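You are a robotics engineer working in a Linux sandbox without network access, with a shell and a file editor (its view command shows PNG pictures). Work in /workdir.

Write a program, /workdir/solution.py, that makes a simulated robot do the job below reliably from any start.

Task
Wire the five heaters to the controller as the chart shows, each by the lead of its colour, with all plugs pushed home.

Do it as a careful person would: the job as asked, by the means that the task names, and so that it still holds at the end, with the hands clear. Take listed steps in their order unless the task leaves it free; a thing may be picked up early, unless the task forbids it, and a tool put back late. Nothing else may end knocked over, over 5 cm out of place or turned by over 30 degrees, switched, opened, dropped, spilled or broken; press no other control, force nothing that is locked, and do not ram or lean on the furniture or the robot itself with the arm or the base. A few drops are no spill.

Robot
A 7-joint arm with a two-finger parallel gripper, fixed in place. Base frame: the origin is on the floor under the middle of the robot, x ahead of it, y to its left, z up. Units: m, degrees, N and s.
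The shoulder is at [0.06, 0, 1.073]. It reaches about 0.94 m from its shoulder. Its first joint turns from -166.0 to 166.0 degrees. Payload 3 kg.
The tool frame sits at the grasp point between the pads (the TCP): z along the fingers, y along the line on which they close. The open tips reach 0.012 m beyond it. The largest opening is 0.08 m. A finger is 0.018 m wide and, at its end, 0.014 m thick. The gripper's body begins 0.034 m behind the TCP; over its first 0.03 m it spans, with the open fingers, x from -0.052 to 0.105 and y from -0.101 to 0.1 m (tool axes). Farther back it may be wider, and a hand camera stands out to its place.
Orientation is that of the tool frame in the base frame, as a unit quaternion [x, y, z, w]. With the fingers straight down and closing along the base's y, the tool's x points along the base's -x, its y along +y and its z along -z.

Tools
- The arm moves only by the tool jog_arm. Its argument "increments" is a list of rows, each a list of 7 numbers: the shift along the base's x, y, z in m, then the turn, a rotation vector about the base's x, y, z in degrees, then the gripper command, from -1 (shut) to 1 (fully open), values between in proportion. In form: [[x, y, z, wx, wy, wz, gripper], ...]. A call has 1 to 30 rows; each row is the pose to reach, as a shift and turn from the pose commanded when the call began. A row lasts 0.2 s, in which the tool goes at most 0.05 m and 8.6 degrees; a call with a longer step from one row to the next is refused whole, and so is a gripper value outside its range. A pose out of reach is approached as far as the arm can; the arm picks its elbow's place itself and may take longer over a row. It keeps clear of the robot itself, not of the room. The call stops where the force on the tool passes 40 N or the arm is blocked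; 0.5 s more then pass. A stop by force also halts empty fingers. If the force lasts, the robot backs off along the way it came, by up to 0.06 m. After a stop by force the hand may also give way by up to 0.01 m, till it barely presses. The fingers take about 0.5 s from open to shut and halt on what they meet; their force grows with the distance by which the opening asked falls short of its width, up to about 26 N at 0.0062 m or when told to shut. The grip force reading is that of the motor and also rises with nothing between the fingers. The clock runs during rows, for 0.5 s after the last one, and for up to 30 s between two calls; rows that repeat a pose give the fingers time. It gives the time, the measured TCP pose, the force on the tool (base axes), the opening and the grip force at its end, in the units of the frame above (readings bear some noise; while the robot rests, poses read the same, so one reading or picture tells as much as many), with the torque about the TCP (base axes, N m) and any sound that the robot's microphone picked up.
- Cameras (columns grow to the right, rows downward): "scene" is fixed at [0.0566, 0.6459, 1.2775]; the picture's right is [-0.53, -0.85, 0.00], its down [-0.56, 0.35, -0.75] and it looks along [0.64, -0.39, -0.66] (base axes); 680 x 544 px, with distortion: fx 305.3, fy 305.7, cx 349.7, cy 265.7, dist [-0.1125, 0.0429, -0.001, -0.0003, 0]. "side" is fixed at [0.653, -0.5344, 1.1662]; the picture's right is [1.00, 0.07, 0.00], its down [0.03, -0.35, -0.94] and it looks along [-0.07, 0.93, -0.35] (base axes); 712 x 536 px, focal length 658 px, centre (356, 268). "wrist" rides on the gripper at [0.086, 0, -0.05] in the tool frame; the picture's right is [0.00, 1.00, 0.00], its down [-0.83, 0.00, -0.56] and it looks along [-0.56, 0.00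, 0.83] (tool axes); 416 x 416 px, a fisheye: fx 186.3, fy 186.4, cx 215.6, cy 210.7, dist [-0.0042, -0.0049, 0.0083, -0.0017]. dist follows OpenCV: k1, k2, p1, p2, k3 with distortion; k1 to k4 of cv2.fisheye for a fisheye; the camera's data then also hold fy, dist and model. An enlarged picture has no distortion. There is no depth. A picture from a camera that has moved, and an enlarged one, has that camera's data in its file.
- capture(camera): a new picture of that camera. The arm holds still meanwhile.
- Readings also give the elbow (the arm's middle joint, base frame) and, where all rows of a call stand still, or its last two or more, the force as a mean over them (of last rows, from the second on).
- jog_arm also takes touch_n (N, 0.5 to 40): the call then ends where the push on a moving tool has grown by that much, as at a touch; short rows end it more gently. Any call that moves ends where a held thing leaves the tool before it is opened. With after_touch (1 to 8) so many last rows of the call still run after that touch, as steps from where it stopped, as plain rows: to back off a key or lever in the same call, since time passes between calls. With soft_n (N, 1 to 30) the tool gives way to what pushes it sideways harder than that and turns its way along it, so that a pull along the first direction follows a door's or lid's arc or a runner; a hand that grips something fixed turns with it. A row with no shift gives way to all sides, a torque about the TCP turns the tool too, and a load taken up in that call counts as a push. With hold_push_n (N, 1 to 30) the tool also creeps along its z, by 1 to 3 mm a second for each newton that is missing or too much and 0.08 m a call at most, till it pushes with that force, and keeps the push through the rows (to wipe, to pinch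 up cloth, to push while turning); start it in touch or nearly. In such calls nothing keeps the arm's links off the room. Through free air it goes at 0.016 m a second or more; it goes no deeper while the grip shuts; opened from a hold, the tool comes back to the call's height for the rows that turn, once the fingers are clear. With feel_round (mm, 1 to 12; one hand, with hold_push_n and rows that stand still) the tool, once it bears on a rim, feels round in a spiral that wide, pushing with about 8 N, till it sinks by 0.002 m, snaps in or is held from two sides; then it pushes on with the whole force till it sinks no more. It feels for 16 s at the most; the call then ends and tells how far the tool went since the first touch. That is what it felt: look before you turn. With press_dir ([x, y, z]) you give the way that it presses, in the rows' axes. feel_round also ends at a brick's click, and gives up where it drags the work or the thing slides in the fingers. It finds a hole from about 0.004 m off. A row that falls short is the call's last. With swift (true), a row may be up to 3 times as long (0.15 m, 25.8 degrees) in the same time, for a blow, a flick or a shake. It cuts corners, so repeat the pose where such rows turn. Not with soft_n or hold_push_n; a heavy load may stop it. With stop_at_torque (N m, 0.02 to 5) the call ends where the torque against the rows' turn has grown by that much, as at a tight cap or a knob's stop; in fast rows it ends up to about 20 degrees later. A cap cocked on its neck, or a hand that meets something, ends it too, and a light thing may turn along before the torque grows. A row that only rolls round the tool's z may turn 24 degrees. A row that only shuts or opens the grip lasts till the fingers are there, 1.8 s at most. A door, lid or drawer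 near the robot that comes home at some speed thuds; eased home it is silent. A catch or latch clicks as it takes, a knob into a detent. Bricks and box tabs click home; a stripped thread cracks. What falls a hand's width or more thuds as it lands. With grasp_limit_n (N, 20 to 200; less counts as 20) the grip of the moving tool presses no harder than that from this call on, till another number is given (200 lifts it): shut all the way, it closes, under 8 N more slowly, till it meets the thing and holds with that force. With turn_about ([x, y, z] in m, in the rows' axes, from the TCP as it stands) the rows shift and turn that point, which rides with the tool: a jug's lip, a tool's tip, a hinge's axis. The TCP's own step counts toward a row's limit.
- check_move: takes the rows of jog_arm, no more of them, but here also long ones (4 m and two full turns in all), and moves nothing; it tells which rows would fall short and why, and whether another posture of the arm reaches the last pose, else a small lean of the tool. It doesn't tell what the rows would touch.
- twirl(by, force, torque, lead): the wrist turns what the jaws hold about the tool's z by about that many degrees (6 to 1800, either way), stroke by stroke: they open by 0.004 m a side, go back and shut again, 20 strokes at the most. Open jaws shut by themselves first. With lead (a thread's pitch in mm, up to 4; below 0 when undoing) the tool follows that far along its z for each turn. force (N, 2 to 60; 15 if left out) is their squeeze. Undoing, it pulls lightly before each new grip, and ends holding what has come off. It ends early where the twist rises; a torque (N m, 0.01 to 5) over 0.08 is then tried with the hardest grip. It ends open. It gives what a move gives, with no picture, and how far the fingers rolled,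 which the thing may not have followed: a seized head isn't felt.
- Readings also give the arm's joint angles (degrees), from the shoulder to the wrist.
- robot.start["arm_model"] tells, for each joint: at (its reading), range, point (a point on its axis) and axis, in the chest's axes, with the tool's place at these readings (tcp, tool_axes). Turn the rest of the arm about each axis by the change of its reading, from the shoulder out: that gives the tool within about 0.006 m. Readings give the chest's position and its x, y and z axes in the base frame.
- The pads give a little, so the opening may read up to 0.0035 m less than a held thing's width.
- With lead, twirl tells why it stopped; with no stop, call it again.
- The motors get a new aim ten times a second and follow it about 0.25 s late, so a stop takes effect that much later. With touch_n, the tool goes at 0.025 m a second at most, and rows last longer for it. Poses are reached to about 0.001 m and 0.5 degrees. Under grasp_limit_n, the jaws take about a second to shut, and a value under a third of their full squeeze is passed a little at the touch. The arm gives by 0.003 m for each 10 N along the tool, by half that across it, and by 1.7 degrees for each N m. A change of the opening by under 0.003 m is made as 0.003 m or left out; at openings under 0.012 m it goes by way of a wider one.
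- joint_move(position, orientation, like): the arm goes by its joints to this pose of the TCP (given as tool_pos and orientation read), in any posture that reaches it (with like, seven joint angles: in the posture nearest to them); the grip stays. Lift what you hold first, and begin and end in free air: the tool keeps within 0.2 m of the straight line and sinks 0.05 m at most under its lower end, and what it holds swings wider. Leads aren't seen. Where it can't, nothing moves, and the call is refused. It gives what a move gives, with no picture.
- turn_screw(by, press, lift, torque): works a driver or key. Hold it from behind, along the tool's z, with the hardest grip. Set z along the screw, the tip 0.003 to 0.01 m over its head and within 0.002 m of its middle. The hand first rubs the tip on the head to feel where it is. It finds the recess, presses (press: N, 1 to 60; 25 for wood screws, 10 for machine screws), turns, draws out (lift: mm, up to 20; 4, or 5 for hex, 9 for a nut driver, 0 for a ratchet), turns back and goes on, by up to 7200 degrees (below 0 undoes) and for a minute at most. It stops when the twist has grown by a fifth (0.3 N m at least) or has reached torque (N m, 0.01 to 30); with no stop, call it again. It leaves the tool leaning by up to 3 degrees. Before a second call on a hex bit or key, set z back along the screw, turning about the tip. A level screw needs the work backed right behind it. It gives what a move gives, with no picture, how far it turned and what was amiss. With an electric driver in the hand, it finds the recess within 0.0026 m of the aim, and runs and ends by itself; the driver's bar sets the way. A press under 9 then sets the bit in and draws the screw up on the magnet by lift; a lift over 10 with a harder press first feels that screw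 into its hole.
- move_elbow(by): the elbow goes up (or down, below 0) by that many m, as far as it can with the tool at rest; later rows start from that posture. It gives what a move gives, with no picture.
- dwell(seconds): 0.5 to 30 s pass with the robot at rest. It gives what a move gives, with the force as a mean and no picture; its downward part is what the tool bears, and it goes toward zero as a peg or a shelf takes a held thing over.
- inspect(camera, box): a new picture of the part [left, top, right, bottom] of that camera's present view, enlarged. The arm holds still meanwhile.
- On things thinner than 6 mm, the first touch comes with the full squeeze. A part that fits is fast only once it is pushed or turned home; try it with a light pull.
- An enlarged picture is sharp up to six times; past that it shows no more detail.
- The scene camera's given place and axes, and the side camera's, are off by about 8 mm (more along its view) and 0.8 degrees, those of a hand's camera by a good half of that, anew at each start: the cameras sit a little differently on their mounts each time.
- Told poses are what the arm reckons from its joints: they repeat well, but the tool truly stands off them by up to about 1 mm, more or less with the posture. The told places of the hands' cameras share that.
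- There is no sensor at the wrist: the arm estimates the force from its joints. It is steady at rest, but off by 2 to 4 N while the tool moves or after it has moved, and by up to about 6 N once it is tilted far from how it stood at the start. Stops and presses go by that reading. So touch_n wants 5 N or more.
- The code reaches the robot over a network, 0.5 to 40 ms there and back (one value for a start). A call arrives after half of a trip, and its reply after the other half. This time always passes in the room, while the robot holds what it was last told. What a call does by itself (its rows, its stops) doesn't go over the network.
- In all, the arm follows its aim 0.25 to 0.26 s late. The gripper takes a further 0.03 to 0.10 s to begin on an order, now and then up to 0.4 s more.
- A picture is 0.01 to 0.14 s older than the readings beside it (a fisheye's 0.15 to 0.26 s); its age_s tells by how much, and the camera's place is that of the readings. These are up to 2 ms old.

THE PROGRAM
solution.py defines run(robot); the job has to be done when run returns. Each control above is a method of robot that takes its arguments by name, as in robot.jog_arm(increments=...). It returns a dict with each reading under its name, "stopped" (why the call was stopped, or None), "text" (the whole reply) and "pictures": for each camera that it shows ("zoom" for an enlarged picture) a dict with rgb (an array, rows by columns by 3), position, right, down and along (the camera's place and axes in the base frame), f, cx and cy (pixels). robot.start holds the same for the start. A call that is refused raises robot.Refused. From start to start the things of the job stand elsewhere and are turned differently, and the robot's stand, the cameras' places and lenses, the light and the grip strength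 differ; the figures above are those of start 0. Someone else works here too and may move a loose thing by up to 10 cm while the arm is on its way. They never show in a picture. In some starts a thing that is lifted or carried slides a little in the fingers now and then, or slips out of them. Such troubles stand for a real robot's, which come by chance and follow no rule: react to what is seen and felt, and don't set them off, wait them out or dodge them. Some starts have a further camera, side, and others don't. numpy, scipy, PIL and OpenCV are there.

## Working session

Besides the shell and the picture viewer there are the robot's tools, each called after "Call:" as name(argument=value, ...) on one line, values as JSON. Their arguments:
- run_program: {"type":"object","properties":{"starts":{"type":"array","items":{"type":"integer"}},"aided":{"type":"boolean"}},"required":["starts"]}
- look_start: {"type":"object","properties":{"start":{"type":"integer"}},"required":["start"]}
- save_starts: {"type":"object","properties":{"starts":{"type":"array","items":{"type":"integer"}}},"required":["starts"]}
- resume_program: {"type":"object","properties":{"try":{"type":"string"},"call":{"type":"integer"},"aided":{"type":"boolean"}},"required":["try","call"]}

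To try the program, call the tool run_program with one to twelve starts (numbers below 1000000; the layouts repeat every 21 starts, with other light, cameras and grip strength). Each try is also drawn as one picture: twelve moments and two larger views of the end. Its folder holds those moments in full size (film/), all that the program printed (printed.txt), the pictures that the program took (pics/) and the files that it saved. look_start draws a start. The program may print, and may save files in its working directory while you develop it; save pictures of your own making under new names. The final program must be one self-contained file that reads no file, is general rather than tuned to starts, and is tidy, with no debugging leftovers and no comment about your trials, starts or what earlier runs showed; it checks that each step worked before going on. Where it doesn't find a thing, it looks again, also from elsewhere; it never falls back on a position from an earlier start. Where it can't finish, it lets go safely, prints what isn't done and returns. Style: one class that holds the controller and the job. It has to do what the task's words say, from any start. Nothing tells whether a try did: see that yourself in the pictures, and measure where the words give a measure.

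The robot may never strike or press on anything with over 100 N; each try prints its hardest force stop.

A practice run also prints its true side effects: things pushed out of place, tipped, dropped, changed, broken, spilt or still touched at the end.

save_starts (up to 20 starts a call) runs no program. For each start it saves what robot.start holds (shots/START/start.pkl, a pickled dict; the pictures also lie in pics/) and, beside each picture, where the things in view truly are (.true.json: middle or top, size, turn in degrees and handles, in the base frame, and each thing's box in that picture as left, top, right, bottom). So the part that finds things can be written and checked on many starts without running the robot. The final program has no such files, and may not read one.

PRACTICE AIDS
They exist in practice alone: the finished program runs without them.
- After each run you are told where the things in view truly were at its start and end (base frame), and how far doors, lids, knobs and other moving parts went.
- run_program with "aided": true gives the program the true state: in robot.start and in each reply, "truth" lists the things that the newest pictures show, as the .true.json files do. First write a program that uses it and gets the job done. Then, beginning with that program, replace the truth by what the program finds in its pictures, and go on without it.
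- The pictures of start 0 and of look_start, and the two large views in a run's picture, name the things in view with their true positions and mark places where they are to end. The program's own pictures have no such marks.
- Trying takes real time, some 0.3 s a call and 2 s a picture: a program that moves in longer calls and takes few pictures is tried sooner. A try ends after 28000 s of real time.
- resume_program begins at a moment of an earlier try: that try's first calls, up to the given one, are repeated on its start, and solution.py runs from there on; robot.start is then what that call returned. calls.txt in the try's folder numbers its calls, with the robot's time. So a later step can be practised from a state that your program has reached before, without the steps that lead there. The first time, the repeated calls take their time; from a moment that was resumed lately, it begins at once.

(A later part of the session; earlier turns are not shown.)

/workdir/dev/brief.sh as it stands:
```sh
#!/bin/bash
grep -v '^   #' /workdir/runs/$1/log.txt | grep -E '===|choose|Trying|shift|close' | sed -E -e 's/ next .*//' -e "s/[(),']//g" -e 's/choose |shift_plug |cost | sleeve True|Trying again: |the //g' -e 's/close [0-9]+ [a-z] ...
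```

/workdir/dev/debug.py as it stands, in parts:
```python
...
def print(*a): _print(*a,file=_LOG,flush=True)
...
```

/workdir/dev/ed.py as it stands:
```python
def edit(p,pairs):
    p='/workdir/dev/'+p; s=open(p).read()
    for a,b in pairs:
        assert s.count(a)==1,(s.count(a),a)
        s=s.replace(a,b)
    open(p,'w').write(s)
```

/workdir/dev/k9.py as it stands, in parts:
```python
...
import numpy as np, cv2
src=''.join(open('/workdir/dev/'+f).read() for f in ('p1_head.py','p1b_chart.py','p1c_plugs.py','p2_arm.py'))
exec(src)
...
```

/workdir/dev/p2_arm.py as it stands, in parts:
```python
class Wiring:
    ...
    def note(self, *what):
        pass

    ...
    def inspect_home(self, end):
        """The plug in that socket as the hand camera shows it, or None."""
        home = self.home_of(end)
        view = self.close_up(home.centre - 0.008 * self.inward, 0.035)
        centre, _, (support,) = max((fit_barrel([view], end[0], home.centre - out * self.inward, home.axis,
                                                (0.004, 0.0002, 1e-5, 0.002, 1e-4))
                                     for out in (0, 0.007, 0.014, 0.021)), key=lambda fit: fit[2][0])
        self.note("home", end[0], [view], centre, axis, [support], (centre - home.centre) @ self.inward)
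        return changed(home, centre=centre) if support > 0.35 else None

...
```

```bash
cd /workdir; python - <<'P'
import sys; sys.path.insert(0,'dev')
from ed import edit
edit('p2_arm.py',[("""self.note("home", end[0], [view], centre, axis, [support]""","""self.note("home", end[0], [view], centre, home.axis, [support]""")])
P
for s in 125 127 134; do echo == $s; python - <<P
L=[l.split() for l in open('runs/051_start$s/calls.txt')]
t=0;out=''
ab={'jog_arm':'j','inspect':'I','check_move':'c','dwell':'d','joint_move':'JM','capture':'C'}
n_i=0
for l in L:
    dt=float(l[1])-t;t=float(l[1])
    a=ab.get(l[3],l[3])
    out+=(f"{a}{dt:.1f} " if a in('j','JM') else f"{a}{l[0]} " if a=='I' else a+' ')
print(out)
P
done; ls runs/051_start125/pics | head; ls runs/051_start125/pics | wc -l; cat dev/resume.py | head -30
```

```text
== 125
j3.9 I2 I3 j2.5 I5 I6 j3.2 I8 j2.2 I10 j2.2 I12 j1.8 I14 j1.8 I16 j2.3 I18 j2.8 I20 j2.2 I22 j2.2 I24 j1.9 I26 j1.8 I28 j2.2 I30 j2.9 I32 j2.9 I34 j2.5 I36 j9.4 j3.1 I39 j2.7 I41 j2.7 I43 j4.7 j1.1 j2.4 j1.3 c j1.3 j1.9 I51 c j3.8 j1.5 j1.5 j1.3 j2.7 j4.0 j3.3 j1.3 j2.7 j8.6 j1.9 I64 j2.8 I66 j2.7 I68 JM1.7 c j4.5 j2.3 I73 c j4.3 j1.8 j1.3 j1.3 j1.3 j0.9 j0.7 j2.8 j0.7 j0.7 j1.4 j11.0 JM1.7 j1.5 I89 j2.7 I91 j2.7 I93 JM1.8 c j2.3 I97 c j3.4 j1.5 j1.5 j1.3 j2.7 j4.6 j3.3 j1.3 j2.7 j8.5 j1.3 I110 j2.7 I112 j2.8 I114 c j3.3 JM1.6 j3.7 I119 c j1.3 j1.5 j1.5 j1.4 j3.0 j5.6 d I128 j4.6 I130 j1.6 j0.9 j2.3 j3.1 j3.5 j1.3 j1.3 j10.0 j2.3 I140 j2.7 I142 j2.7 I144 JM1.4 c j4.2 JM1.6 j3.7 I150 c j1.3 j1.7 j1.5 j1.3 j3.0 j9.3 d I159 j4.6 I161 j1.6 j0.9 j2.1 j3.2 j3.6 j1.3 j1.3 j9.9 j2.1 I171 j2.7 I173 j2.7 I175 JM1.1 c j4.3 JM1.6 j3.5 I181 c j1.4 j1.7 j1.3 j1.3 j3.0 j9.5 d I190 j4.5 I192 j1.6 j0.9 j2.1 j3.3 j3.5 j1.3 j1.3 j9.9 j1.9 I202 j2.8 I204 j2.7 I206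 JM2.2 c j2.3 I210 c j3.4 j1.8 j1.5 j1.3 j2.7 j8.7 j3.3 j1.3 j2.7 j8.2 j1.9 I223 j2.7 I225 j2.7 I227 JM2.2 c j3.6 JM1.1 j3.7 I233 c j1.3 j1.7 j1.3 j1.4 j2.9 j8.0 d I242 j4.8 I244 j1.5 j1.0 j2.3 j3.0 j3.7 j1.3 j1.3 j10.2 j2.6 I254 j2.7 I256 j2.7 I258 JM3.3 c j4.5 JM1.1 j4.3 I264 c j1.3 j1.8 j1.5 j1.3 j2.9 j6.4 d I273 j4.6 I275 j1.5 j0.9 j2.1 j3.3 j3.8 j1.3 j1.3 j10.2 j2.1 I285 j2.8 I287 j2.7 I289 JM3.2 c j3.9 j2.9 I294 c j1.3 j1.8 j1.5 j1.3 j2.9 j5.2 d I303 j4.7 I305 j1.5 j1.0 j2.3 j3.0 j3.7 j1.3 j1.3 j10.2 j1.9 I315 j2.7 I317 j2.8 I319 JM2.4 c j1.9 I323 c j2.8 j1.5 j1.3 j1.3 j2.7 j2.2 j3.6 j1.3 j2.7 j8.5 j1.4 I336 j2.7 I338 j2.7 I340 JM1.4 c j4.1 JM1.4 j3.3 I346 c j1.3 j1.7 j1.3 j1.4 j3.0 j4.2 d I355 j4.7 I357 j1.6 j1.0 j1.8 j3.6 j3.6 j1.4 j1.3 j9.9 j1.8 I367 j2.7 I369 j2.7 I371 JM2.1 c j4.2 JM1.5 j3.5 I377 c j1.3 j1.5 j1.3 j1.3 j3.0 j4.3 d I386 j4.6 I388 j1.6 j0.9 j2.1 j3.2 j3.6 j1.3 j1.4 j9.9 j1.7 I398 j2.7 I400 j2.7 I402 JM2.2 c j2.1 I406 c j2.3 j1.7 j1.5 j1.3 j2.7 j2.3 j3.7 j1.3 j2.7 j8.7 j1.5 I419 j2.7 I421 j2.7 I423 JM1.7 c j4.5 j3.4 I428 c j1.3 j1.5 j1.5 j1.3 j3.0 j7.3 d I437 j5.0 I439 j1.5 j1.0 j2.3 j3.0 j3.7 j1.3 j1.3 j10.3 j1.7 I449 j2.7 I451 j2.7 I453 JM2.8 c j4.6 JM1.4 j3.5 I459 c j1.3 j1.5 j1.7 j1.3 j3.0 j4.3 d I468 j4.9 I470 j1.5 j1.0 j2.3 j2.9 j3.9 j1.4 j1.3 j10.2 j2.3 I480 I481 I482 I483 I484 j3.2 I486 I487 I488 I489 I490 j7.8 
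== 127
j3.4 I2 I3 j2.6 I5 I6 j2.8 I8 j2.2 I10 j2.2 I12 j1.8 I14 j1.8 I16 j2.2 I18 j2.8 I20 j2.2 I22 j2.3 I24 j1.8 I26 j1.8 I28 j2.2 I30 j2.8 I32 j3.0 I34 j2.5 I36 j8.5 j3.0 I39 j2.7 I41 j2.7 I43 j4.6 j1.0 j2.7 j1.3 c j2.3 j1.7 I51 c j3.3 j1.5 j1.5 j1.4 j2.6 j5.1 j3.4 j1.1 j2.6 j8.5 j1.8 I64 j2.7 I66 j2.7 I68 JM1.6 c j4.1 j3.7 I73 c j1.4 j1.7 j1.3 j1.3 j3.0 j11.3 d I82 j5.0 I84 j1.6 j0.9 j2.3 j3.2 j3.5 j1.4 j1.3 j10.1 j2.6 I94 j2.7 I96 j2.7 I98 JM2.6 c j2.4 I102 c j3.6 j1.7 j1.6 j1.3 j2.6 j4.1 j3.3 j1.4 j2.6 j8.6 j1.7 I115 j2.8 I117 j2.7 I119 JM1.2 c j4.0 JM1.4 j3.3 I125 c j1.3 j1.5 j1.6 j0.7 j1.4 j2.9 j9.2 d I135 j4.5 I137 j1.6 j1.1 j2.4 j3.0 j3.6 j1.2 j1.3 j9.9 j2.3 I147 j2.7 I149 j2.8 I151 c j1.3 j3.6 I155 c j1.4 j1.5 j1.5 j1.3 j2.9 j4.3 d I164 j4.9 I166 j1.6 j0.9 j2.3 j3.5 j3.7 j1.3 j1.3 j10.2 j2.1 I176 j2.8 I178 j2.8 I180 JM3.3 c j4.0 I184 c j1.3 j1.5 j1.4 j1.3 j3.0 j5.0 d I193 j4.6 I195 j1.6 j0.9 j2.1 j3.2 j3.6 j1.5 j1.3 j9.9 j2.2 I205 j2.7 I207 j2.7 I209 JM1.6 c j2.0 I213 c j2.8 j1.6 j1.5 j1.3 j2.7 j3.6 j3.7 j1.3 j2.7 j8.4 j1.5 I226 j2.8 I228 j2.8 I230 JM1.6 c j3.8 j4.1 I235 c j1.3 j1.7 j1.4 j1.3 j2.9 j4.0 d I244 j5.3 I246 j1.6 j1.0 j2.1 j3.1 j2.1 j1.8 j0.9 j1.3 j3.3 j1.3 j1.3 j9.9 j2.0 I260 j2.7 I262 j2.7 I264 JM3.3 c j3.3 I268 c j1.3 j1.6 j1.7 j1.3 j2.9 j7.6 d I277 j5.2 I279 j1.6 j0.9 j2.3 j3.2 j3.5 j1.3 j1.4 j9.9 j1.9 I289 j2.8 I291 j2.7 I293 JM2.0 c j4.3 JM1.5 j1.9 I299 c j2.8 j1.7 j1.5 j0.8 j2.7 j0.7 j3.7 j1.3 j2.7 j9.1 JM1.5 j1.4 I313 j2.7 I315 j2.7 I317 JM1.4 c j3.7 I321 c j1.3 j1.6 j1.5 j1.3 j2.9 j4.4 d I330 j5.0 I332 j1.6 j0.9 j2.4 j3.0 j3.8 j1.3 j1.3 j10.1 j1.8 I342 j2.7 I344 j2.7 I346 JM2.6 c j4.3 JM1.7 j3.1 I352 c j1.3 j1.7 j1.4 j1.3 j3.0 j3.8 d I361 j5.1 I363 j1.6 j0.9 j1.9 j3.7 j3.8 j1.3 j1.3 j10.2 j1.9 I373 j2.8 I375 j2.7 I377 JM2.3 c j3.4 I381 c j2.5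 j1.8 j1.3 j1.3 j3.0 j2.2 j3.7 j1.4 j3.0 j7.2 j3.2 I394 j2.7 I396 j2.7 I398 JM4.5 c j4.1 JM1.5 j4.2 I404 c j1.3 j1.7 j1.6 j1.3 j3.0 j4.8 d I413 j5.1 I415 j1.6 j0.9 j2.4 j3.1 j3.5 j1.3 j1.3 j10.0 j1.9 I425 j2.8 I427 j2.7 I429 JM2.2 c j4.4 JM1.6 j3.3 I435 c j1.3 j1.5 j1.6 j1.3 j3.0 j5.8 d I444 j5.6 I446 j1.5 j1.0 j2.1 j3.2 j3.6 j1.3 j1.4 j9.9 j3.7 I456 I457 I458 I459 I460 j3.2 I462 I463 I464 I465 I466 j8.0 
== 134
j3.6 I2 I3 j2.6 I5 I6 j3.4 I8 j2.3 I10 j2.2 I12 j1.8 I14 j1.8 I16 j2.2 I18 j2.8 I20 j2.2 I22 j2.2 I24 j1.8 I26 j1.8 I28 j2.2 I30 j2.8 I32 j2.9 I34 j2.6 I36 j7.5 j2.7 I39 j2.7 I41 j2.7 I43 j3.7 j0.9 j2.5 j1.3 c c j2.3 j2.9 j2.9 JM1.1 j1.9 I55 c j3.6 j1.7 j1.6 j1.3 j2.6 j7.5 j3.5 j1.3 j2.7 j8.1 j1.7 I68 j2.7 I70 j2.8 I72 JM1.6 c c j3.3 JM1.2 j3.8 I79 c j1.3 j1.5 j1.6 j1.3 j2.9 j6.6 d I88 j5.1 I90 j1.6 j0.9 j2.4 j3.4 j3.6 j1.3 j1.3 j10.2 j2.5 I100 j2.7 I102 j2.7 I104 JM2.7 c j2.4 I108 c j3.0 j1.8 j1.5 j1.3 j2.7 j5.0 j3.3 j1.3 j2.7 j8.6 j1.3 I121 j2.7 I123 j2.7 I125 JM1.4 c j3.7 JM1.1 j2.2 I131 c j3.7 j1.7 j1.5 j1.4 j2.6 j3.2 j3.7 j1.3 j2.6 j8.6 j1.3 I144 j2.7 I146 j2.7 I148 JM1.1 c j3.6 I152 c j1.3 j1.7 j1.3 j1.3 j3.0 j11.9 d I161 j4.8 I163 j1.6 j0.9 j2.1 j2.9 j2.2 j1.1 j0.7 j1.3 j3.9 j1.7 j1.4 j10.2 j2.1 I177 j2.7 I179 j2.7 I181 JM2.5 c j3.4 JM1.5 j3.3 I187 c j1.3 j1.7 j1.3 j1.3 j3.0 j2.9 d I196 j4.6 I198 j1.6 j0.9 j2.1 j3.2 j3.7 j1.3 j1.3 j10.1 j1.9 I208 j2.8 I210 j2.7 I212 JM2.7 c j3.7 JM1.3 j3.3 I218 c j1.3 j1.6 j1.5 j1.3 j2.9 j3.0 d I227 j4.7 I229 j1.5 j0.9 j2.4 j3.0 j3.5 j1.3 j1.3 j10.2 j1.7 I239 j2.7 I241 j2.7 I243 JM2.3 c j4.1 JM1.2 j3.4 I249 c j1.3 j1.7 j1.3 j1.3 j3.0 j3.7 d I258 j5.3 I260 j1.5 j0.9 j2.3 j3.0 j3.4 j1.3 j1.4 j10.2 j1.9 I270 j2.7 I272 j2.7 I274 JM2.1 c j1.5 j2.3 I279 c j2.7 j1.7 j1.4 j1.3 j2.5 j11.3 j3.6 j1.3 j2.6 j8.3 j2.1 I292 j2.7 I294 j2.7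 I296 JM4.1 c j3.7 JM1.1 j3.7 I302 c j1.3 j1.5 j1.5 j1.5 j3.0 j8.9 d I311 j9.6 j4.0 j1.3 j2.9 j8.2 j3.7 I318 j2.7 I320 j2.8 I322 c j4.0 JM1.3 j1.9 I327 c j3.1 j1.7 j1.5 j1.3 j2.7 j4.8 j3.6 j1.3 j2.7 j8.3 j1.9 I340 j2.7 I342 j2.8 I344 c j3.5 JM1.0 j2.5 I349 c j1.3 j1.7 j1.5 j0.7 j1.3 j2.9 j5.1 d I359 j4.7 I361 j1.5 j0.9 j2.1 j3.1 j3.5 j1.4 j1.3 j9.8 j2.4 I371 j2.7 I373 j2.7 I375 JM0.9 c j3.5 JM1.1 j3.5 I381 c j1.3 j1.6 j1.2 j1.9 j2.5 j0.7 j3.2 j1.3 j2.4 j8.7 JM3.5 j1.5 I395 j2.7 I397 j2.7 I399 JM1.0 c j3.7 JM1.2 j3.3 I405 c j1.3 j1.5 j1.3 j1.3 j2.9 j5.6 d I414 j4.6 I416 j1.6 j0.9 j2.1 j3.3 j3.9 j1.7 j1.3 j10.2 j2.1 I426 j2.7 I428 j2.8 I430 JM1.2 c j4.5 JM1.5 j1.9 I436 c j2.2 j1.8 j1.2 j1.4 j2.6 j2.1 j3.6 j1.3 j2.7 j8.1 j1.7 I449 j2.8 I451 j2.7 I453 JM1.3 c j4.7 JM1.5 j3.3 I459 c j1.3 j1.7 j1.7 j1.3 j2.9 j10.9 d I468 j4.7 I470 j1.6 j0.9 j2.3 j3.2 j3.6 j1.1 j1.3 j9.9 j1.9 I480 j2.7 I482 j2.7 I484 JM1.6 c j4.3 JM1.3 j3.3 I490 c j1.3 j1.5 j1.5 j1.3 j3.0 j6.1 d I499 j4.7 I501 j1.6 j0.9 j2.1 j3.2 j3.5 j1.5 j1.3 j9.9 j1.9 I511 j2.7 I513 j2.7 I515 JM1.9 c j3.9 JM1.2 j2.7 I521 c j1.3 j1.5 j1.3 j1.3 j2.9 j3.9 d I530 j4.9 I532 j1.6 j0.9 j2.1 j3.1 j2.3 j1.3 j1.0 j1.3 j2.7 j1.3 j1.4 j10.6 j3.8 I546 I547 I548 I549 I550 j3.2 I552 I553 I554 I555 I556 j7.8 
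000_scene.json
000_scene.png
000_side.json
000_side.png
000_wrist.json
000_wrist.png
002_zoom.json
002_zoom.png
003_zoom.json
003_zoom.png
232
def tr(spy,name,cam='side'):
    T=spy.capture(camera=cam)['truth']
    return [(t['centre'],t.get('yaw'),t.get('tilt')) for t in T if name in t['name'] and 'lead' not in t['name']]
class W(Wiring):
    def __init__(s,robot):
        s.robot=robot; s.grip=-1; s.settled=True; s.mount=np.zeros(6)
        s.reading=robot.dwell(seconds=0.5)
        s.fisheye=as_view(robot.capture(camera='wrist')['pictures']['wrist'])
JOB=W
u=unit([1,-1,0]); v=unit([1,1,0]); Z=0.7295; B=np.array([u,v,UP]).T
```

```bash
cd /workdir; cat > dev/probe.py <<'P'
import numpy as np, cv2
def show(r): print(r['text'].replace('\n',' | ')[:900] if 'truth' not in r else ' | '.join(l for l in r['text'].split('\n') if not l.startswith(('truth','chest','elbow')))[:700])
def pic(robot,name):
    r=robot.inspect(camera='wrist',box=[150,20,282,152])
    cv2.imwrite(name,cv2.rotate(r['pictures']['zoom']['rgb'][...,::-1],cv2.ROTATE_180))
    p=np.array(robot.start['tool_pos'])
    for t in r.get('truth',[]):
        if 'plug' in t['name'] and np.linalg.norm(np.array(t['centre'])-p)<0.08: print(t['name'],t['centre'],t.get('yaw'),t.get('tilt'))
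def run(robot):
    show(robot.start)
    pic(robot,'a.png')
    for k in range(2):
        r=robot.jog_arm(increments=[[0,0,0,0,0,0,-1]]*3); show(r)
        pic(robot,'b%d.png'%k)
P
cp dev/probe.py solution.py
```

```text
(no output)
```

Call:
resume_program(try="051_start125", call=77, aided=true)

```text
start 125: the program ran to its end; ended at 138 s after 5 calls; force stops 0; side effects: green lead b is still touched; picture: runs/053_start125/film.png
truly, at the start (base frame, m): red lead middle [0.438, 0.254, 0.733]; red plug middle [0.229, 0.461, 0.737], turned -135.0 degrees; red plug middle [0.648, 0.049, 0.737], turned 46.0 degrees; yellow lead middle [0.509, 0.313, 0.733]; yellow plug middle [0.299, 0.518, 0.737], turned -135.0 degrees; yellow plug middle [0.746, 0.149, 0.737], turned 71.0 degrees; blue lead middle [0.381, 0.246, 0.733]; blue plug middle [0.176, 0.456, 0.737], turned 46.0 degrees; blue plug middle [0.587, 0.035, 0.737], turned 47.0 degrees; green lead middle [0.548, 0.374, 0.733]; green plug middle [0.326, 0.567, 0.737], turned 49.0 degrees; green plug middle [0.768, 0.179, 0.737], turned -132.0 degrees; black lead middle [0.575, 0.204, 0.733]; black plug middle [0.343, 0.384, 0.737], turned -128.0 degrees; black plug middle [0.81, 0.027, 0.737], turned 54.0 degrees
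truly, at the end (base frame, m): red lead middle [0.438, 0.254, 0.733]; red plug middle [0.229, 0.461, 0.737], turned -135.0 degrees; red plug middle [0.648, 0.049, 0.737], turned 46.0 degrees; yellow lead middle [0.5, 0.272, 0.733]; yellow plug middle [0.317, 0.499, 0.738], turned 46.0 degrees; yellow plug middle [0.699, 0.071, 0.738], turned -111.0 degrees; blue lead middle [0.381, 0.246, 0.733]; blue plug middle [0.176, 0.456, 0.737], turned 46.0 degrees; blue plug middle [0.587, 0.035, 0.737], turned 47.0 degrees; green lead middle [0.545, 0.378, 0.733]; green plug middle [0.324, 0.571, 0.738], turned 50.0 degrees; green plug middle [0.763, 0.183, 0.737], turned -135.0 degrees; black lead middle [0.575, 0.204, 0.733]; black plug middle [0.343, 0.384, 0.737], turned -128.0 degrees; black plug middle [0.81, 0.027, 0.737], turned 54.0 degrees; yellow sample cup middle [0.924, -0.108, 0.751], turned -45.0 degrees
clock: 135.9 | tool_pos: [0.7491, 0.1729, 0.7494] | orientation: [-0.403, 0.885, 0.093, 0.215] | contact_force: [0.4, 0.0, 1.9] | wrist_torque: [-0.03, -0.18, 0.03] | finger_gap: 0.0418 | gripper_force: 0.1 | joint angles: [-6.2, 53.9, 21.5, 100.1, 9.9, 8.0, -54.8] | joints allow a turn about the tool's z of: [210.0, -200.0]
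green plug [0.768, 0.179, 0.737] -132.0 90
clock: 137.2 | tool_pos: [0.7492, 0.1721, 0.7499] | orientation: [-0.401, 0.885, 0.097, 0.217] | contact_force: [0.9, -1.1, 4.1] | mean force: [0.71, -0.89, 3.96] | wrist_torque: [0.05, -0.16, -0.07] | finger_gap: 0.0 | gripper_force: 22.9 | joint angles: [-6.9, 54.0, 22.1, 100.3, 10.1, 7.9, -55.2] | joints allow a turn about the tool's z of: [210.0, -200.0]
green plug [0.763, 0.183, 0.737] -135.0 90
clock: 138.4 | tool_pos: [0.7491, 0.1722, 0.7499] | orientation: [-0.401, 0.885, 0.097, 0.217] | contact_force: [0.9, -1.3, 4.3] | mean force: [0.96, -1.18, 4.28] | wrist_torque: [0.06, -0.17, -0.08] | finger_gap: 0.0 | gripper_force: 22.7 | joint angles: [-6.9, 54.0, 22.2, 100.3, 10.1, 7.9, -55.2] | joints allow a turn about the tool's z of: [210.0, -200.0]
green plug [0.763, 0.183, 0.737] -135.0 90
```

Call:
resume_program(try="051_start125", call=82, aided=true)

```text
start 125: the program ran to its end; ended at 145 s after 5 calls; force stops 1, the hardest at 40 N; side effects: none; picture: runs/054_start125/film.png
truly, at the start (base frame, m): red lead middle [0.438, 0.254, 0.733]; red plug middle [0.229, 0.461, 0.737], turned -135.0 degrees; red plug middle [0.648, 0.049, 0.737], turned 46.0 degrees; yellow lead middle [0.509, 0.313, 0.733]; yellow plug middle [0.299, 0.518, 0.737], turned -135.0 degrees; yellow plug middle [0.746, 0.149, 0.737], turned 71.0 degrees; blue lead middle [0.381, 0.246, 0.733]; blue plug middle [0.176, 0.456, 0.737], turned 46.0 degrees; blue plug middle [0.587, 0.035, 0.737], turned 47.0 degrees; green lead middle [0.548, 0.374, 0.733]; green plug middle [0.326, 0.567, 0.737], turned 49.0 degrees; green plug middle [0.768, 0.179, 0.737], turned -132.0 degrees; black lead middle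 [0.575, 0.204, 0.733]; black plug middle [0.343, 0.384, 0.737], turned -128.0 degrees; black plug middle [0.81, 0.027, 0.737], turned 54.0 degrees
truly, at the end (base frame, m): red lead middle [0.438, 0.254, 0.733]; red plug middle [0.229, 0.461, 0.737], turned -135.0 degrees; red plug middle [0.648, 0.049, 0.737], turned 46.0 degrees; yellow lead middle [0.5, 0.272, 0.733]; yellow plug middle [0.317, 0.499, 0.738], turned 46.0 degrees; yellow plug middle [0.699, 0.071, 0.738], turned -111.0 degrees; blue lead middle [0.381, 0.246, 0.733]; blue plug middle [0.176, 0.456, 0.737], turned 46.0 degrees; blue plug middle [0.587, 0.035, 0.737], turned 47.0 degrees; green lead middle [0.539, 0.384, 0.733]; green plug middle [0.317, 0.576, 0.738], turned -147.0 degrees; green plug middle [0.757, 0.189, 0.737], turned -139.0 degrees; black lead middle [0.575, 0.204, 0.733]; black plug middle [0.343, 0.384, 0.737], turned -128.0 degrees; black plug middle [0.81, 0.027, 0.737], turned 54.0 degrees; yellow sample cup middle [0.924, -0.108, 0.751], turned -45.0 degrees
clock: 142.9 | tool_pos: [0.7479, 0.1746, 0.8065] | orientation: [-0.399, 0.886, 0.098, 0.213] | contact_force: [-0.1, -0.1, 1.5] | wrist_torque: [-0.02, -0.03, 0.07] | finger_gap: 0.0 | gripper_force: 23.1 | joint angles: [-7.2, 46.2, 22.4, 103.8, 10.6, 12.1, -52.6] | joints allow a turn about the tool's z of: [200.0, -200.0] | stops so far: 1, the hardest at 40 N
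green plug [0.757, 0.189, 0.737] -139.0 90
clock: 144.1 | tool_pos: [0.7479, 0.1747, 0.8062] | orientation: [-0.399, 0.886, 0.098, 0.213] | contact_force: [0.1, -0.1, 1.4] | mean force: [-0.13, -0.01, 1.45] | wrist_torque: [-0.02, 0.0, 0.06] | finger_gap: 0.0 | gripper_force: 22.6 | joint angles: [-7.2, 46.3, 22.4, 103.8, 10.6, 12.1, -52.6] | joints allow a turn about the tool's z of: [200.0, -200.0] | stops so far: 1, the hardest at 40 N
green plug [0.757, 0.189, 0.737] -139.0 90
clock: 145.2 | tool_pos: [0.748, 0.1747, 0.8063] | orientation: [-0.399, 0.886, 0.098, 0.213] | contact_force: [-0.1, 0.0, 1.6] | mean force: [-0.14, -0.02, 1.44] | wrist_torque: [-0.02, -0.01, 0.05] | finger_gap: 0.0 | gripper_force: 23.2 | joint angles: [-7.2, 46.2, 22.4, 103.8, 10.6, 12.1, -52.6] | joints allow a turn about the tool's z of: [200.0, -200.0] | stops so far: 1, the hardest at 40 N
green plug [0.757, 0.189, 0.737] -139.0 90
```

Call:
resume_program(try="051_start127", call=303, aided=true)

```text
start 127: the program ran to its end; ended at 631 s after 5 calls; force stops 0; side effects: yellow lead a is still touched; picture: runs/055_start127/film.png
truly, at the start (base frame, m): red lead middle [0.4, 0.295, 0.733]; red plug middle [0.188, 0.499, 0.737], turned -134.0 degrees; red plug middle [0.615, 0.094, 0.737], turned 45.0 degrees; yellow lead middle [0.529, 0.284, 0.733]; yellow plug middle [0.323, 0.494, 0.737], turned -137.0 degrees; yellow plug middle [0.735, 0.075, 0.737], turned 99.0 degrees; blue lead middle [0.45, 0.191, 0.733]; blue plug middle [0.256, 0.412, 0.737], turned 43.0 degrees; blue plug middle [0.644, -0.03, 0.737], turned 44.0 degrees; green lead middle [0.599, 0.302, 0.733]; green plug middle [0.382, 0.5, 0.737], turned 48.0 degrees;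 green plug middle [0.813, 0.101, 0.737], turned -133.0 degrees; black lead middle [0.475, 0.23, 0.733]; black plug middle [0.279, 0.447, 0.737], turned -138.0 degrees; black plug middle [0.675, 0.016, 0.737], turned 48.0 degrees; scrap tray middle [0.035, 0.611, 0.745], turned -45.0 degrees
truly, at the end (base frame, m): red lead middle [0.421, 0.31, 0.737]; red plug middle [0.201, 0.493, 0.738], turned 40.0 degrees; red plug middle [0.671, 0.278, 0.76], turned 136.0 degrees; yellow lead middle [0.506, 0.323, 0.735]; yellow plug middle [0.298, 0.513, 0.738], turned 64.0 degrees; yellow plug middle [0.712, 0.237, 0.76], turned -169.0 degrees; blue lead middle [0.451, 0.283, 0.744]; blue plug middle [0.478, 0.471, 0.766], turned -42.0 degrees; blue plug middle [0.63, 0.319, 0.76], turned -49.0 degrees; green lead middle [0.592, 0.227, 0.74]; green plug middle [0.513, 0.436, 0.766], turned 134.0 degrees; green plug middle [0.729, 0.01, 0.738], turned -111.0 degrees; black lead middle [0.504, 0.213, 0.738]; black plug middle [0.549, 0.4, 0.766], turned 134.0 degrees; black plug middle [0.676, 0.009, 0.738], turned -141.0 degrees; scrap tray middle [0.035, 0.611, 0.745], turned -45.0 degrees
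clock: 628.5 | tool_pos: [0.3061, 0.507, 0.7536] | orientation: [-0.449, 0.892, 0.019, 0.039] | contact_force: [-0.2, 0.1, 1.6] | wrist_torque: [0.0, 0.07, 0.12] | finger_gap: 0.0418 | gripper_force: 0.3 | joint angles: [47.6, 36.4, 13.5, 123.6, -28.8, 17.9, 31.9] | joints allow a turn about the tool's z of: [150.0, -260.0]
yellow plug [0.298, 0.513, 0.737] 56.0 90
clock: 629.9 | tool_pos: [0.3057, 0.5072, 0.7545] | orientation: [-0.45, 0.892, 0.02, 0.037] | contact_force: [-0.2, -1.4, 3.7] | mean force: [-0.29, -0.99, 3.1] | wrist_torque: [0.08, 0.04, 0.08] | finger_gap: 0.0308 | gripper_force: 42.9 | joint angles: [47.1, 36.4, 14.1, 123.5, -28.3, 18.1, 31.4] | joints allow a turn about the tool's z of: [150.0, -260.0]
yellow plug [0.298, 0.513, 0.738] 64.0 92
clock: 631.1 | tool_pos: [0.3056, 0.5074, 0.7545] | orientation: [-0.45, 0.892, 0.02, 0.037] | contact_force: [-0.3, -1.1, 3.6] | mean force: [-0.27, -1.31, 3.67] | wrist_torque: [0.08, 0.06, 0.05] | finger_gap: 0.0308 | gripper_force: 43.2 | joint angles: [47.1, 36.4, 14.1, 123.5, -28.3, 18.1, 31.4] | joints allow a turn about the tool's z of: [150.0, -260.0]
yellow plug [0.298, 0.513, 0.738] 64.0 92
```

Call:
resume_program(try="051_start134", call=385, aided=true)

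```text
start 134: the program ran to its end; ended at 803 s after 5 calls; force stops 1, the hardest at 40 N; side effects: green lead a is still touched; yellow lead is still touched; picture: runs/056_start134/film.png
truly, at the start (base frame, m): red lead middle [0.68, 0.206, 0.733]; red plug middle [0.494, 0.435, 0.737], turned -141.0 degrees; red plug middle [0.871, -0.017, 0.737], turned 40.0 degrees; yellow lead middle [0.519, 0.339, 0.733]; yellow plug middle [0.344, 0.574, 0.737], turned -144.0 degrees; yellow plug middle [0.695, 0.103, 0.737], turned 64.0 degrees; blue lead middle [0.432, 0.257, 0.733]; blue plug middle [0.239, 0.478, 0.737], turned 42.0 degrees; blue plug middle [0.625, 0.036, 0.737], turned -139.0 degrees; green lead middle [0.569, 0.318, 0.733]; green plug middle [0.341, 0.503, 0.737], turned 50.0 degrees; green plug middle [0.789, 0.124, 0.737], turned -134.0 degrees; black lead middle [0.472, 0.215, 0.733]; black plug middle [0.249, 0.402, 0.737], turned -134.0 degrees; black plug middle [0.702, 0.034, 0.737], turned 51.0 degrees
truly, at the end (base frame, m): red lead middle [0.478, 0.243, 0.744]; red plug middle [0.281, 0.389, 0.738], turned 22.0 degrees; red plug middle [0.706, 0.242, 0.76], turned -45.0 degrees; yellow lead middle [0.515, 0.286, 0.74]; yellow plug middle [0.286, 0.457, 0.738], turned -122.0 degrees; yellow plug middle [0.747, 0.202, 0.76], turned -46.0 degrees; blue lead middle [0.436, 0.288, 0.737]; blue plug middle [0.234, 0.481, 0.738], turned 43.0 degrees; blue plug middle [0.665, 0.284, 0.76], turned -46.0 degrees; green lead middle [0.595, 0.22, 0.741]; green plug middle [0.383, 0.422, 0.737], turned 36.0 degrees; green plug middle [0.829, 0.12, 0.76], turned -47.0 degrees; black lead middle [0.57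, 0.2, 0.74]; black plug middle [0.584, 0.365, 0.766], turned 134.0 degrees; black plug middle [0.788, 0.16, 0.76], turned 136.0 degrees; scrap tray middle [0.071, 0.576, 0.745], turned -45.0 degrees
clock: 800.0 | tool_pos: [0.383, 0.3898, 0.7488] | orientation: [0.906, -0.372, -0.185, -0.078] | contact_force: [-0.6, 1.2, -0.9] | wrist_torque: [-0.13, -0.16, 0.27] | finger_gap: 0.0277 | gripper_force: 0.0 | joint angles: [33.7, 32.5, 13.7, 129.9, 42.0, 23.9, -129.4] | joints allow a turn about the tool's z of: [260.0, -150.0]
green plug [0.374, 0.399, 0.738] 46.0 90
clock: 801.9 | tool_pos: [0.3884, 0.3903, 0.757] | orientation: [0.907, -0.371, -0.181, -0.082] | contact_force: [2.4, -0.1, 4.6] | mean force: [0.3, 1.39, 1.84] | wrist_torque: [-0.31, -0.02, -0.02] | finger_gap: 0.0017 | gripper_force: 27.3 | joint angles: [33.6, 31.4, 13.6, 130.0, 41.6, 24.2, -129.3] | joints allow a turn about the tool's z of: [260.0, -150.0] | stops so far: 1, the hardest at 40 N | stopped in row 3: the force on the tool passed its limit at 40 N (the readings are from after the stop); the commanded pose is now the measured one
green plug [0.383, 0.422, 0.737] 37.0 90
clock: 803.0 | tool_pos: [0.388, 0.3901, 0.7571] | orientation: [0.907, -0.37, -0.181, -0.082] | contact_force: [1.9, 0.5, 4.5] | mean force: [1.98, 0.41, 4.49] | wrist_torque: [-0.33, -0.05, -0.01] | finger_gap: 0.0017 | gripper_force: 26.9 | joint angles: [33.5, 31.4, 13.6, 130.0, 41.6, 24.3, -129.4] | joints allow a turn about the tool's z of: [260.0, -150.0] | stops so far: 1, the hardest at 40 N
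green plug [0.383, 0.422, 0.737] 36.0 90
```

```bash
cd /workdir; cat > dev/probe.py <<'P'
import numpy as np, cv2
def show(r): print(' | '.join(l for l in r['text'].split('\n') if not l.startswith(('truth','chest','elbow','joint','orient','wrist_t','clock')))[:500])
def pic(robot,name):
    r=robot.inspect(camera='wrist',box=[150,120,282,252])
    cv2.imwrite(name,cv2.rotate(r['pictures']['zoom']['rgb'][...,::-1],cv2.ROTATE_180))
    p=np.array(robot.start['tool_pos'])
    for t in r.get('truth',[]):
        if 'plug' in t['name'] and np.linalg.norm(np.array(t['centre'])-p)<0.08: print('   ',t['name'],t['centre'],t.get('yaw'),t.get('tilt'))
def run(robot):
    show(robot.start)
    pic(robot,'a.png')
    w=0.032 if robot.start['finger_gap']>0.035 else 0.015
    for k,g in enumerate((w-0.002,0)):
        r=robot.jog_arm(increments=[[0,0,0,0,0,0,g/0.04-1]]*3); show(r)
        pic(robot,'b%d.png'%k)
P
cp dev/probe.py solution.py
```

```text
(no output)
```

Call:
resume_program(try="051_start134", call=385, aided=true)

```text
start 134: the program ran to its end; ended at 803 s after 5 calls; force stops 0; side effects: green lead a is still touched; yellow lead is still touched; picture: runs/057_start134/film.png
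truly, at the start (base frame, m): red lead middle [0.68, 0.206, 0.733]; red plug middle [0.494, 0.435, 0.737], turned -141.0 degrees; red plug middle [0.871, -0.017, 0.737], turned 40.0 degrees; yellow lead middle [0.519, 0.339, 0.733]; yellow plug middle [0.344, 0.574, 0.737], turned -144.0 degrees; yellow plug middle [0.695, 0.103, 0.737], turned 64.0 degrees; blue lead middle [0.432, 0.257, 0.733]; blue plug middle [0.239, 0.478, 0.737], turned 42.0 degrees; blue plug middle [0.625, 0.036, 0.737], turned -139.0 degrees; green lead middle [0.569, 0.318, 0.733]; green plug middle [0.341, 0.503, 0.737], turned 50.0 degrees; green plug middle [0.789, 0.124, 0.737], turned -134.0 degrees; black lead middle [0.472, 0.215, 0.733]; black plug middle [0.249, 0.402, 0.737], turned -134.0 degrees; black plug middle [0.702, 0.034, 0.737], turned 51.0 degrees
truly, at the end (base frame, m): red lead middle [0.476, 0.242, 0.744]; red plug middle [0.281, 0.389, 0.738], turned 22.0 degrees; red plug middle [0.706, 0.242, 0.76], turned -45.0 degrees; yellow lead middle [0.509, 0.28, 0.737]; yellow plug middle [0.284, 0.464, 0.738], turned 46.0 degrees; yellow plug middle [0.747, 0.202, 0.76], turned -46.0 degrees; blue lead middle [0.436, 0.288, 0.737]; blue plug middle [0.234, 0.481, 0.738], turned 43.0 degrees; blue plug middle [0.665, 0.284, 0.76], turned -46.0 degrees; green lead middle [0.594, 0.206, 0.74]; green plug middle [0.374, 0.399, 0.738], turned 45.0 degrees; green plug middle [0.829, 0.119, 0.76], turned -46.0 degrees; black lead middle [0.571, 0.2, 0.74]; black plug middle [0.584, 0.365, 0.766], turned 134.0 degrees; black plug middle [0.788, 0.16, 0.76], turned 136.0 degrees; scrap tray middle [0.071, 0.576, 0.745], turned -45.0 degrees
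tool_pos: [0.383, 0.3898, 0.7488] | contact_force: [-0.6, 1.2, -0.9] | finger_gap: 0.0277 | gripper_force: 0.0
    green plug [0.374, 0.399, 0.738] 46.0 90
tool_pos: [0.383, 0.3898, 0.7488] | contact_force: [0.1, 1.3, -0.6] | mean force: [-0.08, 1.33, -0.69] | finger_gap: 0.0155 | gripper_force: 7.7
    green plug [0.374, 0.4, 0.738] 46.0 90
tool_pos: [0.383, 0.3898, 0.7487] | contact_force: [0.0, 1.4, -0.5] | mean force: [0.09, 1.41, -0.47] | finger_gap: 0.0139 | gripper_force: 26.9
    green plug [0.374, 0.399, 0.738] 45.0 90
```

Call:
resume_program(try="051_start125", call=81, aided=true)

```text
start 125: the program ran to its end; ended at 143 s after 5 calls; force stops 1, the hardest at 40 N; side effects: green lead b is still touched; picture: runs/058_start125/film.png
truly, at the start (base frame, m): red lead middle [0.438, 0.254, 0.733]; red plug middle [0.229, 0.461, 0.737], turned -135.0 degrees; red plug middle [0.648, 0.049, 0.737], turned 46.0 degrees; yellow lead middle [0.509, 0.313, 0.733]; yellow plug middle [0.299, 0.518, 0.737], turned -135.0 degrees; yellow plug middle [0.746, 0.149, 0.737], turned 71.0 degrees; blue lead middle [0.381, 0.246, 0.733]; blue plug middle [0.176, 0.456, 0.737], turned 46.0 degrees; blue plug middle [0.587, 0.035, 0.737], turned 47.0 degrees; green lead middle [0.548, 0.374, 0.733]; green plug middle [0.326, 0.567, 0.737], turned 49.0 degrees; green plug middle [0.768, 0.179, 0.737], turned -132.0 degrees; black lead middle [0.575, 0.204, 0.733]; black plug middle [0.343, 0.384, 0.737], turned -128.0 degrees; black plug middle [0.81, 0.027, 0.737], turned 54.0 degrees
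truly, at the end (base frame, m): red lead middle [0.438, 0.254, 0.733]; red plug middle [0.229, 0.461, 0.737], turned -135.0 degrees; red plug middle [0.648, 0.049, 0.737], turned 46.0 degrees; yellow lead middle [0.5, 0.272, 0.733]; yellow plug middle [0.317, 0.499, 0.738], turned 46.0 degrees; yellow plug middle [0.699, 0.071, 0.738], turned -111.0 degrees; blue lead middle [0.381, 0.246, 0.733]; blue plug middle [0.176, 0.456, 0.737], turned 46.0 degrees; blue plug middle [0.587, 0.035, 0.737], turned 47.0 degrees; green lead middle [0.539, 0.383, 0.733]; green plug middle [0.317, 0.576, 0.738], turned -133.0 degrees; green plug middle [0.758, 0.188, 0.737], turned 34.0 degrees; black lead middle [0.575, 0.204, 0.733]; black plug middle [0.343, 0.384, 0.737], turned -128.0 degrees; black plug middle [0.81, 0.027, 0.737], turned 54.0 degrees; yellow sample cup middle [0.924, -0.108, 0.751], turned -45.0 degrees
tool_pos: [0.7487, 0.174, 0.7498] | contact_force: [1.1, -1.3, 5.2] | mean force: [-3.45, -1.12, 7.89] | finger_gap: 0.0341 | gripper_force: 0.1 | stops so far: 1, the hardest at 40 N | stopped in row 1: the force on the tool passed its limit at 40 N (the readings are from after the stop); the commanded pose is now the measured one
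    green plug [0.756, 0.19, 0.737] 47.0 90
tool_pos: [0.7476, 0.175, 0.7498] | contact_force: [-0.4, 0.9, 5.5] | mean force: [-0.26, 0.48, 5.43] | finger_gap: 0.0134 | gripper_force: 0.7 | stops so far: 1, the hardest at 40 N
    green plug [0.759, 0.188, 0.737] 45.0 90
tool_pos: [0.7484, 0.1743, 0.7506] | contact_force: [-0.7, -0.9, 7.4] | mean force: [-0.74, -0.63, 6.98] | finger_gap: 0.0 | gripper_force: 21.6 | stops so far: 1, the hardest at 40 N
    green plug [0.758, 0.188, 0.737] 34.0 89
```

Call:
resume_program(try="051_start127", call=303, aided=true)

```text
start 127: the program ran to its end; ended at 631 s after 5 calls; force stops 0; side effects: yellow lead a is still touched; picture: runs/059_start127/film.png
truly, at the start (base frame, m): red lead middle [0.4, 0.295, 0.733]; red plug middle [0.188, 0.499, 0.737], turned -134.0 degrees; red plug middle [0.615, 0.094, 0.737], turned 45.0 degrees; yellow lead middle [0.529, 0.284, 0.733]; yellow plug middle [0.323, 0.494, 0.737], turned -137.0 degrees; yellow plug middle [0.735, 0.075, 0.737], turned 99.0 degrees; blue lead middle [0.45, 0.191, 0.733]; blue plug middle [0.256, 0.412, 0.737], turned 43.0 degrees; blue plug middle [0.644, -0.03, 0.737], turned 44.0 degrees; green lead middle [0.599, 0.302, 0.733]; green plug middle [0.382, 0.5, 0.737], turned 48.0 degrees; green plug middle [0.813, 0.101, 0.737], turned -133.0 degrees; black lead middle [0.475, 0.23, 0.733]; black plug middle [0.279, 0.447, 0.737], turned -138.0 degrees; black plug middle [0.675, 0.016, 0.737], turned 48.0 degrees; scrap tray middle [0.035, 0.611, 0.745], turned -45.0 degrees
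truly, at the end (base frame, m): red lead middle [0.421, 0.31, 0.737]; red plug middle [0.201, 0.493, 0.738], turned 40.0 degrees; red plug middle [0.671, 0.278, 0.76], turned 136.0 degrees; yellow lead middle [0.506, 0.323, 0.735]; yellow plug middle [0.298, 0.513, 0.738], turned 64.0 degrees; yellow plug middle [0.712, 0.237, 0.76], turned -169.0 degrees; blue lead middle [0.451, 0.283, 0.744]; blue plug middle [0.478, 0.471, 0.766], turned -42.0 degrees; blue plug middle [0.63, 0.319, 0.76], turned -49.0 degrees; green lead middle [0.592, 0.227, 0.74]; green plug middle [0.513, 0.436, 0.766], turned 134.0 degrees; green plug middle [0.729, 0.01, 0.738], turned -111.0 degrees; black lead middle [0.504, 0.213, 0.738]; black plug middle [0.549, 0.4, 0.766], turned 134.0 degrees; black plug middle [0.676, 0.009, 0.738], turned -141.0 degrees; scrap tray middle [0.035, 0.611, 0.745], turned -45.0 degrees
tool_pos: [0.3061, 0.507, 0.7536] | contact_force: [-0.2, 0.1, 1.6] | finger_gap: 0.0418 | gripper_force: 0.3
    yellow plug [0.298, 0.513, 0.737] 56.0 90
tool_pos: [0.306, 0.5072, 0.7546] | contact_force: [0.2, -1.1, 4.1] | mean force: [0.08, -0.75, 3.32] | finger_gap: 0.0313 | gripper_force: 11.2
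    yellow plug [0.298, 0.513, 0.738] 65.0 92
tool_pos: [0.3059, 0.5072, 0.7546] | contact_force: [0.0, -1.3, 4.1] | mean force: [0.12, -1.34, 4.15] | finger_gap: 0.0308 | gripper_force: 41.4
    yellow plug [0.298, 0.513, 0.738] 64.0 92
```

```bash
cd /workdir; cp dev/p2_arm.py dev/p2_arm_v9.py; dev/brief.sh 052_start125; grep -E "^plugs|^===|^choose|^shift" runs/052_start125/log.txt | sed -n '28,75p' | cut -c1-230
```

```text
37 | yellow 1 lengthwise 1.62 |  [407.2 -47.8 7.5] yaw -64.3 pitch 0.0 sup [1. 0.8] | -> [427 -135 7] -64 
62 | green 1 lengthwise 2.46 |  [400.4 -8.7 7.5] yaw -86.3 pitch 0.0 sup [0.8 0.89] | -> [480 -165 7] -86 | fingers did not take hold. 
84 | green 0 lengthwise 1.18 |  [-170.2 -44.5 7.5] yaw 94.3 pitch 0.0 sup [0.97 0.59] | -> [-150 -145 7] 94 
106 | plug_in black 0 barrel 0.12 |  [ -24.8 -161. 7.5] yaw 97.4 pitch -0.0 sup [0.73 0.86] 
136 | plug_in green 0 barrel 0.12 |  [-149.2 -145. 7.5] yaw 94.6 pitch -0.0 sup [0.73 0.68] 
167 | plug_in blue 0 barrel 0.12 |  [-193.4 -229.6 7.5] yaw 89.1 pitch -0.0 sup [0.88 0.97] 
198 | green 1 lengthwise 1.5 |  [396.3 -17.1 7.5] yaw -94.2 pitch -0.0 sup [0.99 0.72] | -> [496 -185 7] -94 | fingers did not take hold. 
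219 | red 1 barrel 0.12 |  [ 407.1 -184.6 7.5] yaw -89.6 pitch -0.0 sup [0.89 0.98] | -> [447 -185 7] -90 
242 | yellow 0 lengthwise 0.88 |  [-124.6 -100.6 7.5] yaw 89.4 pitch 0.0 sup [1. 0.68] | -> [-125 -145 7] 89 
263 | plug_in yellow 0 barrel 0.12 |  [-127.6 -145.2 7.5] yaw 92.4 pitch -0.0 sup [0.81 0.87] 
293 | plug_in red 0 barrel 0.12 |  [-117.6 -188.9 7.5] yaw 90.8 pitch -0.0 sup [0.83 0.95] 
324 | red 1 barrel 0.12 |  [ 384.2 -190.7 7.5] yaw -87.2 pitch -0.0 sup [0.86 0.99] | -> [344 -185 7] -87 
345 | red 1 barrel 0.12 |  [ 344.8 -186.1 7.5] yaw -87.4 pitch -0.0 sup [0.88 0.92] | -> [385 -195 7] -87 
367 | red 1 barrel 0.12 |  [ 385.9 -196.8 7.5] yaw -89.8 pitch -0.0 sup [0.86 0.98] | -> [306 -195 7] -90 
389 | green 1 lengthwise 1.93 |  [401.8 -8.1 7.5] yaw -90.4 pitch -0.0 sup [0.78 0.81] | -> [462 -175 7] -90 
415 | plug_in blue 1 barrel 0.12 |  [ 376.6 -236.2 7.5] yaw -93.6 pitch -0.0 sup [0.88 0.95] 
446 | plug_in red 1 barrel 0.12 |  [ 306.9 -195.1 7.5] yaw -89.5 pitch -0.0 sup [0.88 0.92] 
477 | plug_in yellow 1 barrel 0.36 |  [ 429.1 -137.2 7.5] yaw -79.2 pitch -0.0 sup [0.84 0.87] 
509 | black 1 lengthwise 0.66 |  [534.3 -90.8 9.5] yaw -85.0 pitch -0.3 sup [0.77 0.9 ] | -> [534 -135 7] -85 
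532 | plug_in black 1 barrel 0.12 |  [ 535.1 -133.8 7.5] yaw -86.5 pitch -0.0 sup [0.85 0.91] 
562 | plug_in green 1 barrel 0.12 |  [ 476.7 -181.3 7.5] yaw -87.7 pitch -0.0 sup [0.79 0.88] 
choose shift_plug red 1 barrel cost 0.12 next [('blue', 1), ('yellow', 0)]
shift 232 red1 [407, -185, 7] -90 barrel 0.12 -> red1 [447, -185, 7] -90
=== look from call 242 seated 3
plugs red0 [-118, -190, 7] 90 | red1 [449, -187, 7] -90 | yellow1 [429, -136, 7] -65 | yellow0 [-125, -99, 7] 85 | green1 [401, -8, 7] -90 | blue1 [377, -236, 7] -95 | black1 [534, -90, 7] -85
choose shift_plug yellow 0 lengthwise cost 0.88 next [('blue', 1), ('yellow', 0)]
shift 253 yellow0 [-125, -101, 8] 89 lengthwise 0.96 -> yellow0 [-125, -145, 7] 89
=== look from call 263 seated 3
plugs red0 [-118, -190, 7] 90 | red1 [448, -187, 7] -90 | yellow1 [429, -137, 7] -75 | yellow0 [-129, -147, 7] 90 | green1 [400, -8, 7] -90 | blue1 [375, -236, 7] -95 | black1 [534, -90, 7] -85
choose plug_in yellow 0 barrel cost 0.12 next [('blue', 1), ('yellow', 0)]
=== look from call 293 seated 4
plugs red0 [-117, -190, 7] 90 | red1 [449, -186, 7] -90 | yellow1 [430, -139, 7] -75 | green1 [401, -6, 7] -90 | blue1 [376, -236, 7] -95 | black1 [535, -89, 7] -85
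choose plug_in red 0 barrel cost 0.12 next [('blue', 1), ('red', 0)]
=== look from call 324 seated 5
plugs red1 [383, -191, 7] -90 | yellow1 [429, -140, 7] -75 | green1 [401, -8, 7] -90 | blue1 [377, -237, 7] -95 | black1 [533, -90, 7] -85
choose shift_plug red 1 barrel cost 0.12 next [('blue', 1)]
shift 335 red1 [384, -191, 7] -87 barrel 0.12 -> red1 [344, -185, 7] -87
=== look from call 345 seated 5
plugs red1 [345, -186, 7] -85 | yellow1 [430, -139, 7] -75 | green1 [401, -7, 7] -90 | blue1 [377, -237, 7] -95 | black1 [534, -90, 7] -85
choose shift_plug red 1 barrel cost 0.12 next [('blue', 1)]
shift 357 red1 [345, -186, 7] -87 barrel 0.12 -> red1 [385, -195, 7] -87
=== look from call 367 seated 5
plugs red1 [385, -197, 7] -90 | yellow1 [430, -139, 7] -75 | green1 [401, -8, 7] -90 | blue1 [377, -237, 7] -95 | black1 [534, -90, 7] -85
choose shift_plug red 1 barrel cost 0.12 next [('blue', 1)]
shift 379 red1 [386, -197, 7] -90 barrel 0.12 -> red1 [306, -195, 7] -90
=== look from call 389 seated 5
plugs red1 [308, -196, 7] -90 | yellow1 [430, -139, 7] -75 | green1 [401, -8, 7] -90 | blue1 [377, -237, 7] -95 | black1 [534, -90, 7] -85
choose shift_plug green 1 lengthwise cost 1.93 next [('blue', 1)]
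shift 402 green1 [402, -8, 7] -90 lengthwise 1.85 -> green1 [462, -175, 7] -90
=== look from call 415 seated 5
plugs red1 [308, -196, 7] -90 | yellow1 [429, -138, 7] -75 | green1 [468, -173, 7] -100 | blue1 [377, -237, 7] -95 | black1 [534, -90, 7] -85
choose plug_in blue 1 barrel cost 0.12 next [('blue', 1)]
=== look from call 446 seated 6
plugs red1 [309, -195, 7] -90 | yellow1 [430, -137, 7] -75 | green1 [467, -172, 7] -100 | black1 [534, -89, 7] -85
choose plug_in red 1 barrel cost 0.12 next [('red', 1)]
=== look from call 477 seated 7
plugs yellow1 [429, -137, 7] -75 | green1 [468, -173, 7] -100 | black1 [534, -89, 7] -85
choose plug_in yellow 1 barrel cost 0.36 next [('yellow', 1)]
=== look from call 509 seated 8
plugs green1 [475, -177, 7] -90 | black1 [534, -90, 7] -85
choose shift_plug black 1 lengthwise cost 0.66 next [('black', 1)]
shift 522 black1 [534, -91, 10] -85 lengthwise 0.66 -> black1 [534, -135, 7] -85
=== look from call 532 seated 8
plugs green1 [477, -176, 7] -95 | black1 [536, -135, 7] -85
choose plug_in black 1 barrel cost 0.12 next [('black', 1)]
=== look from call 562 seated 9
plugs green1 [478, -181, 7] -85
choose plug_in green 1 barrel cost 0.12 next [('green', 1)]
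```

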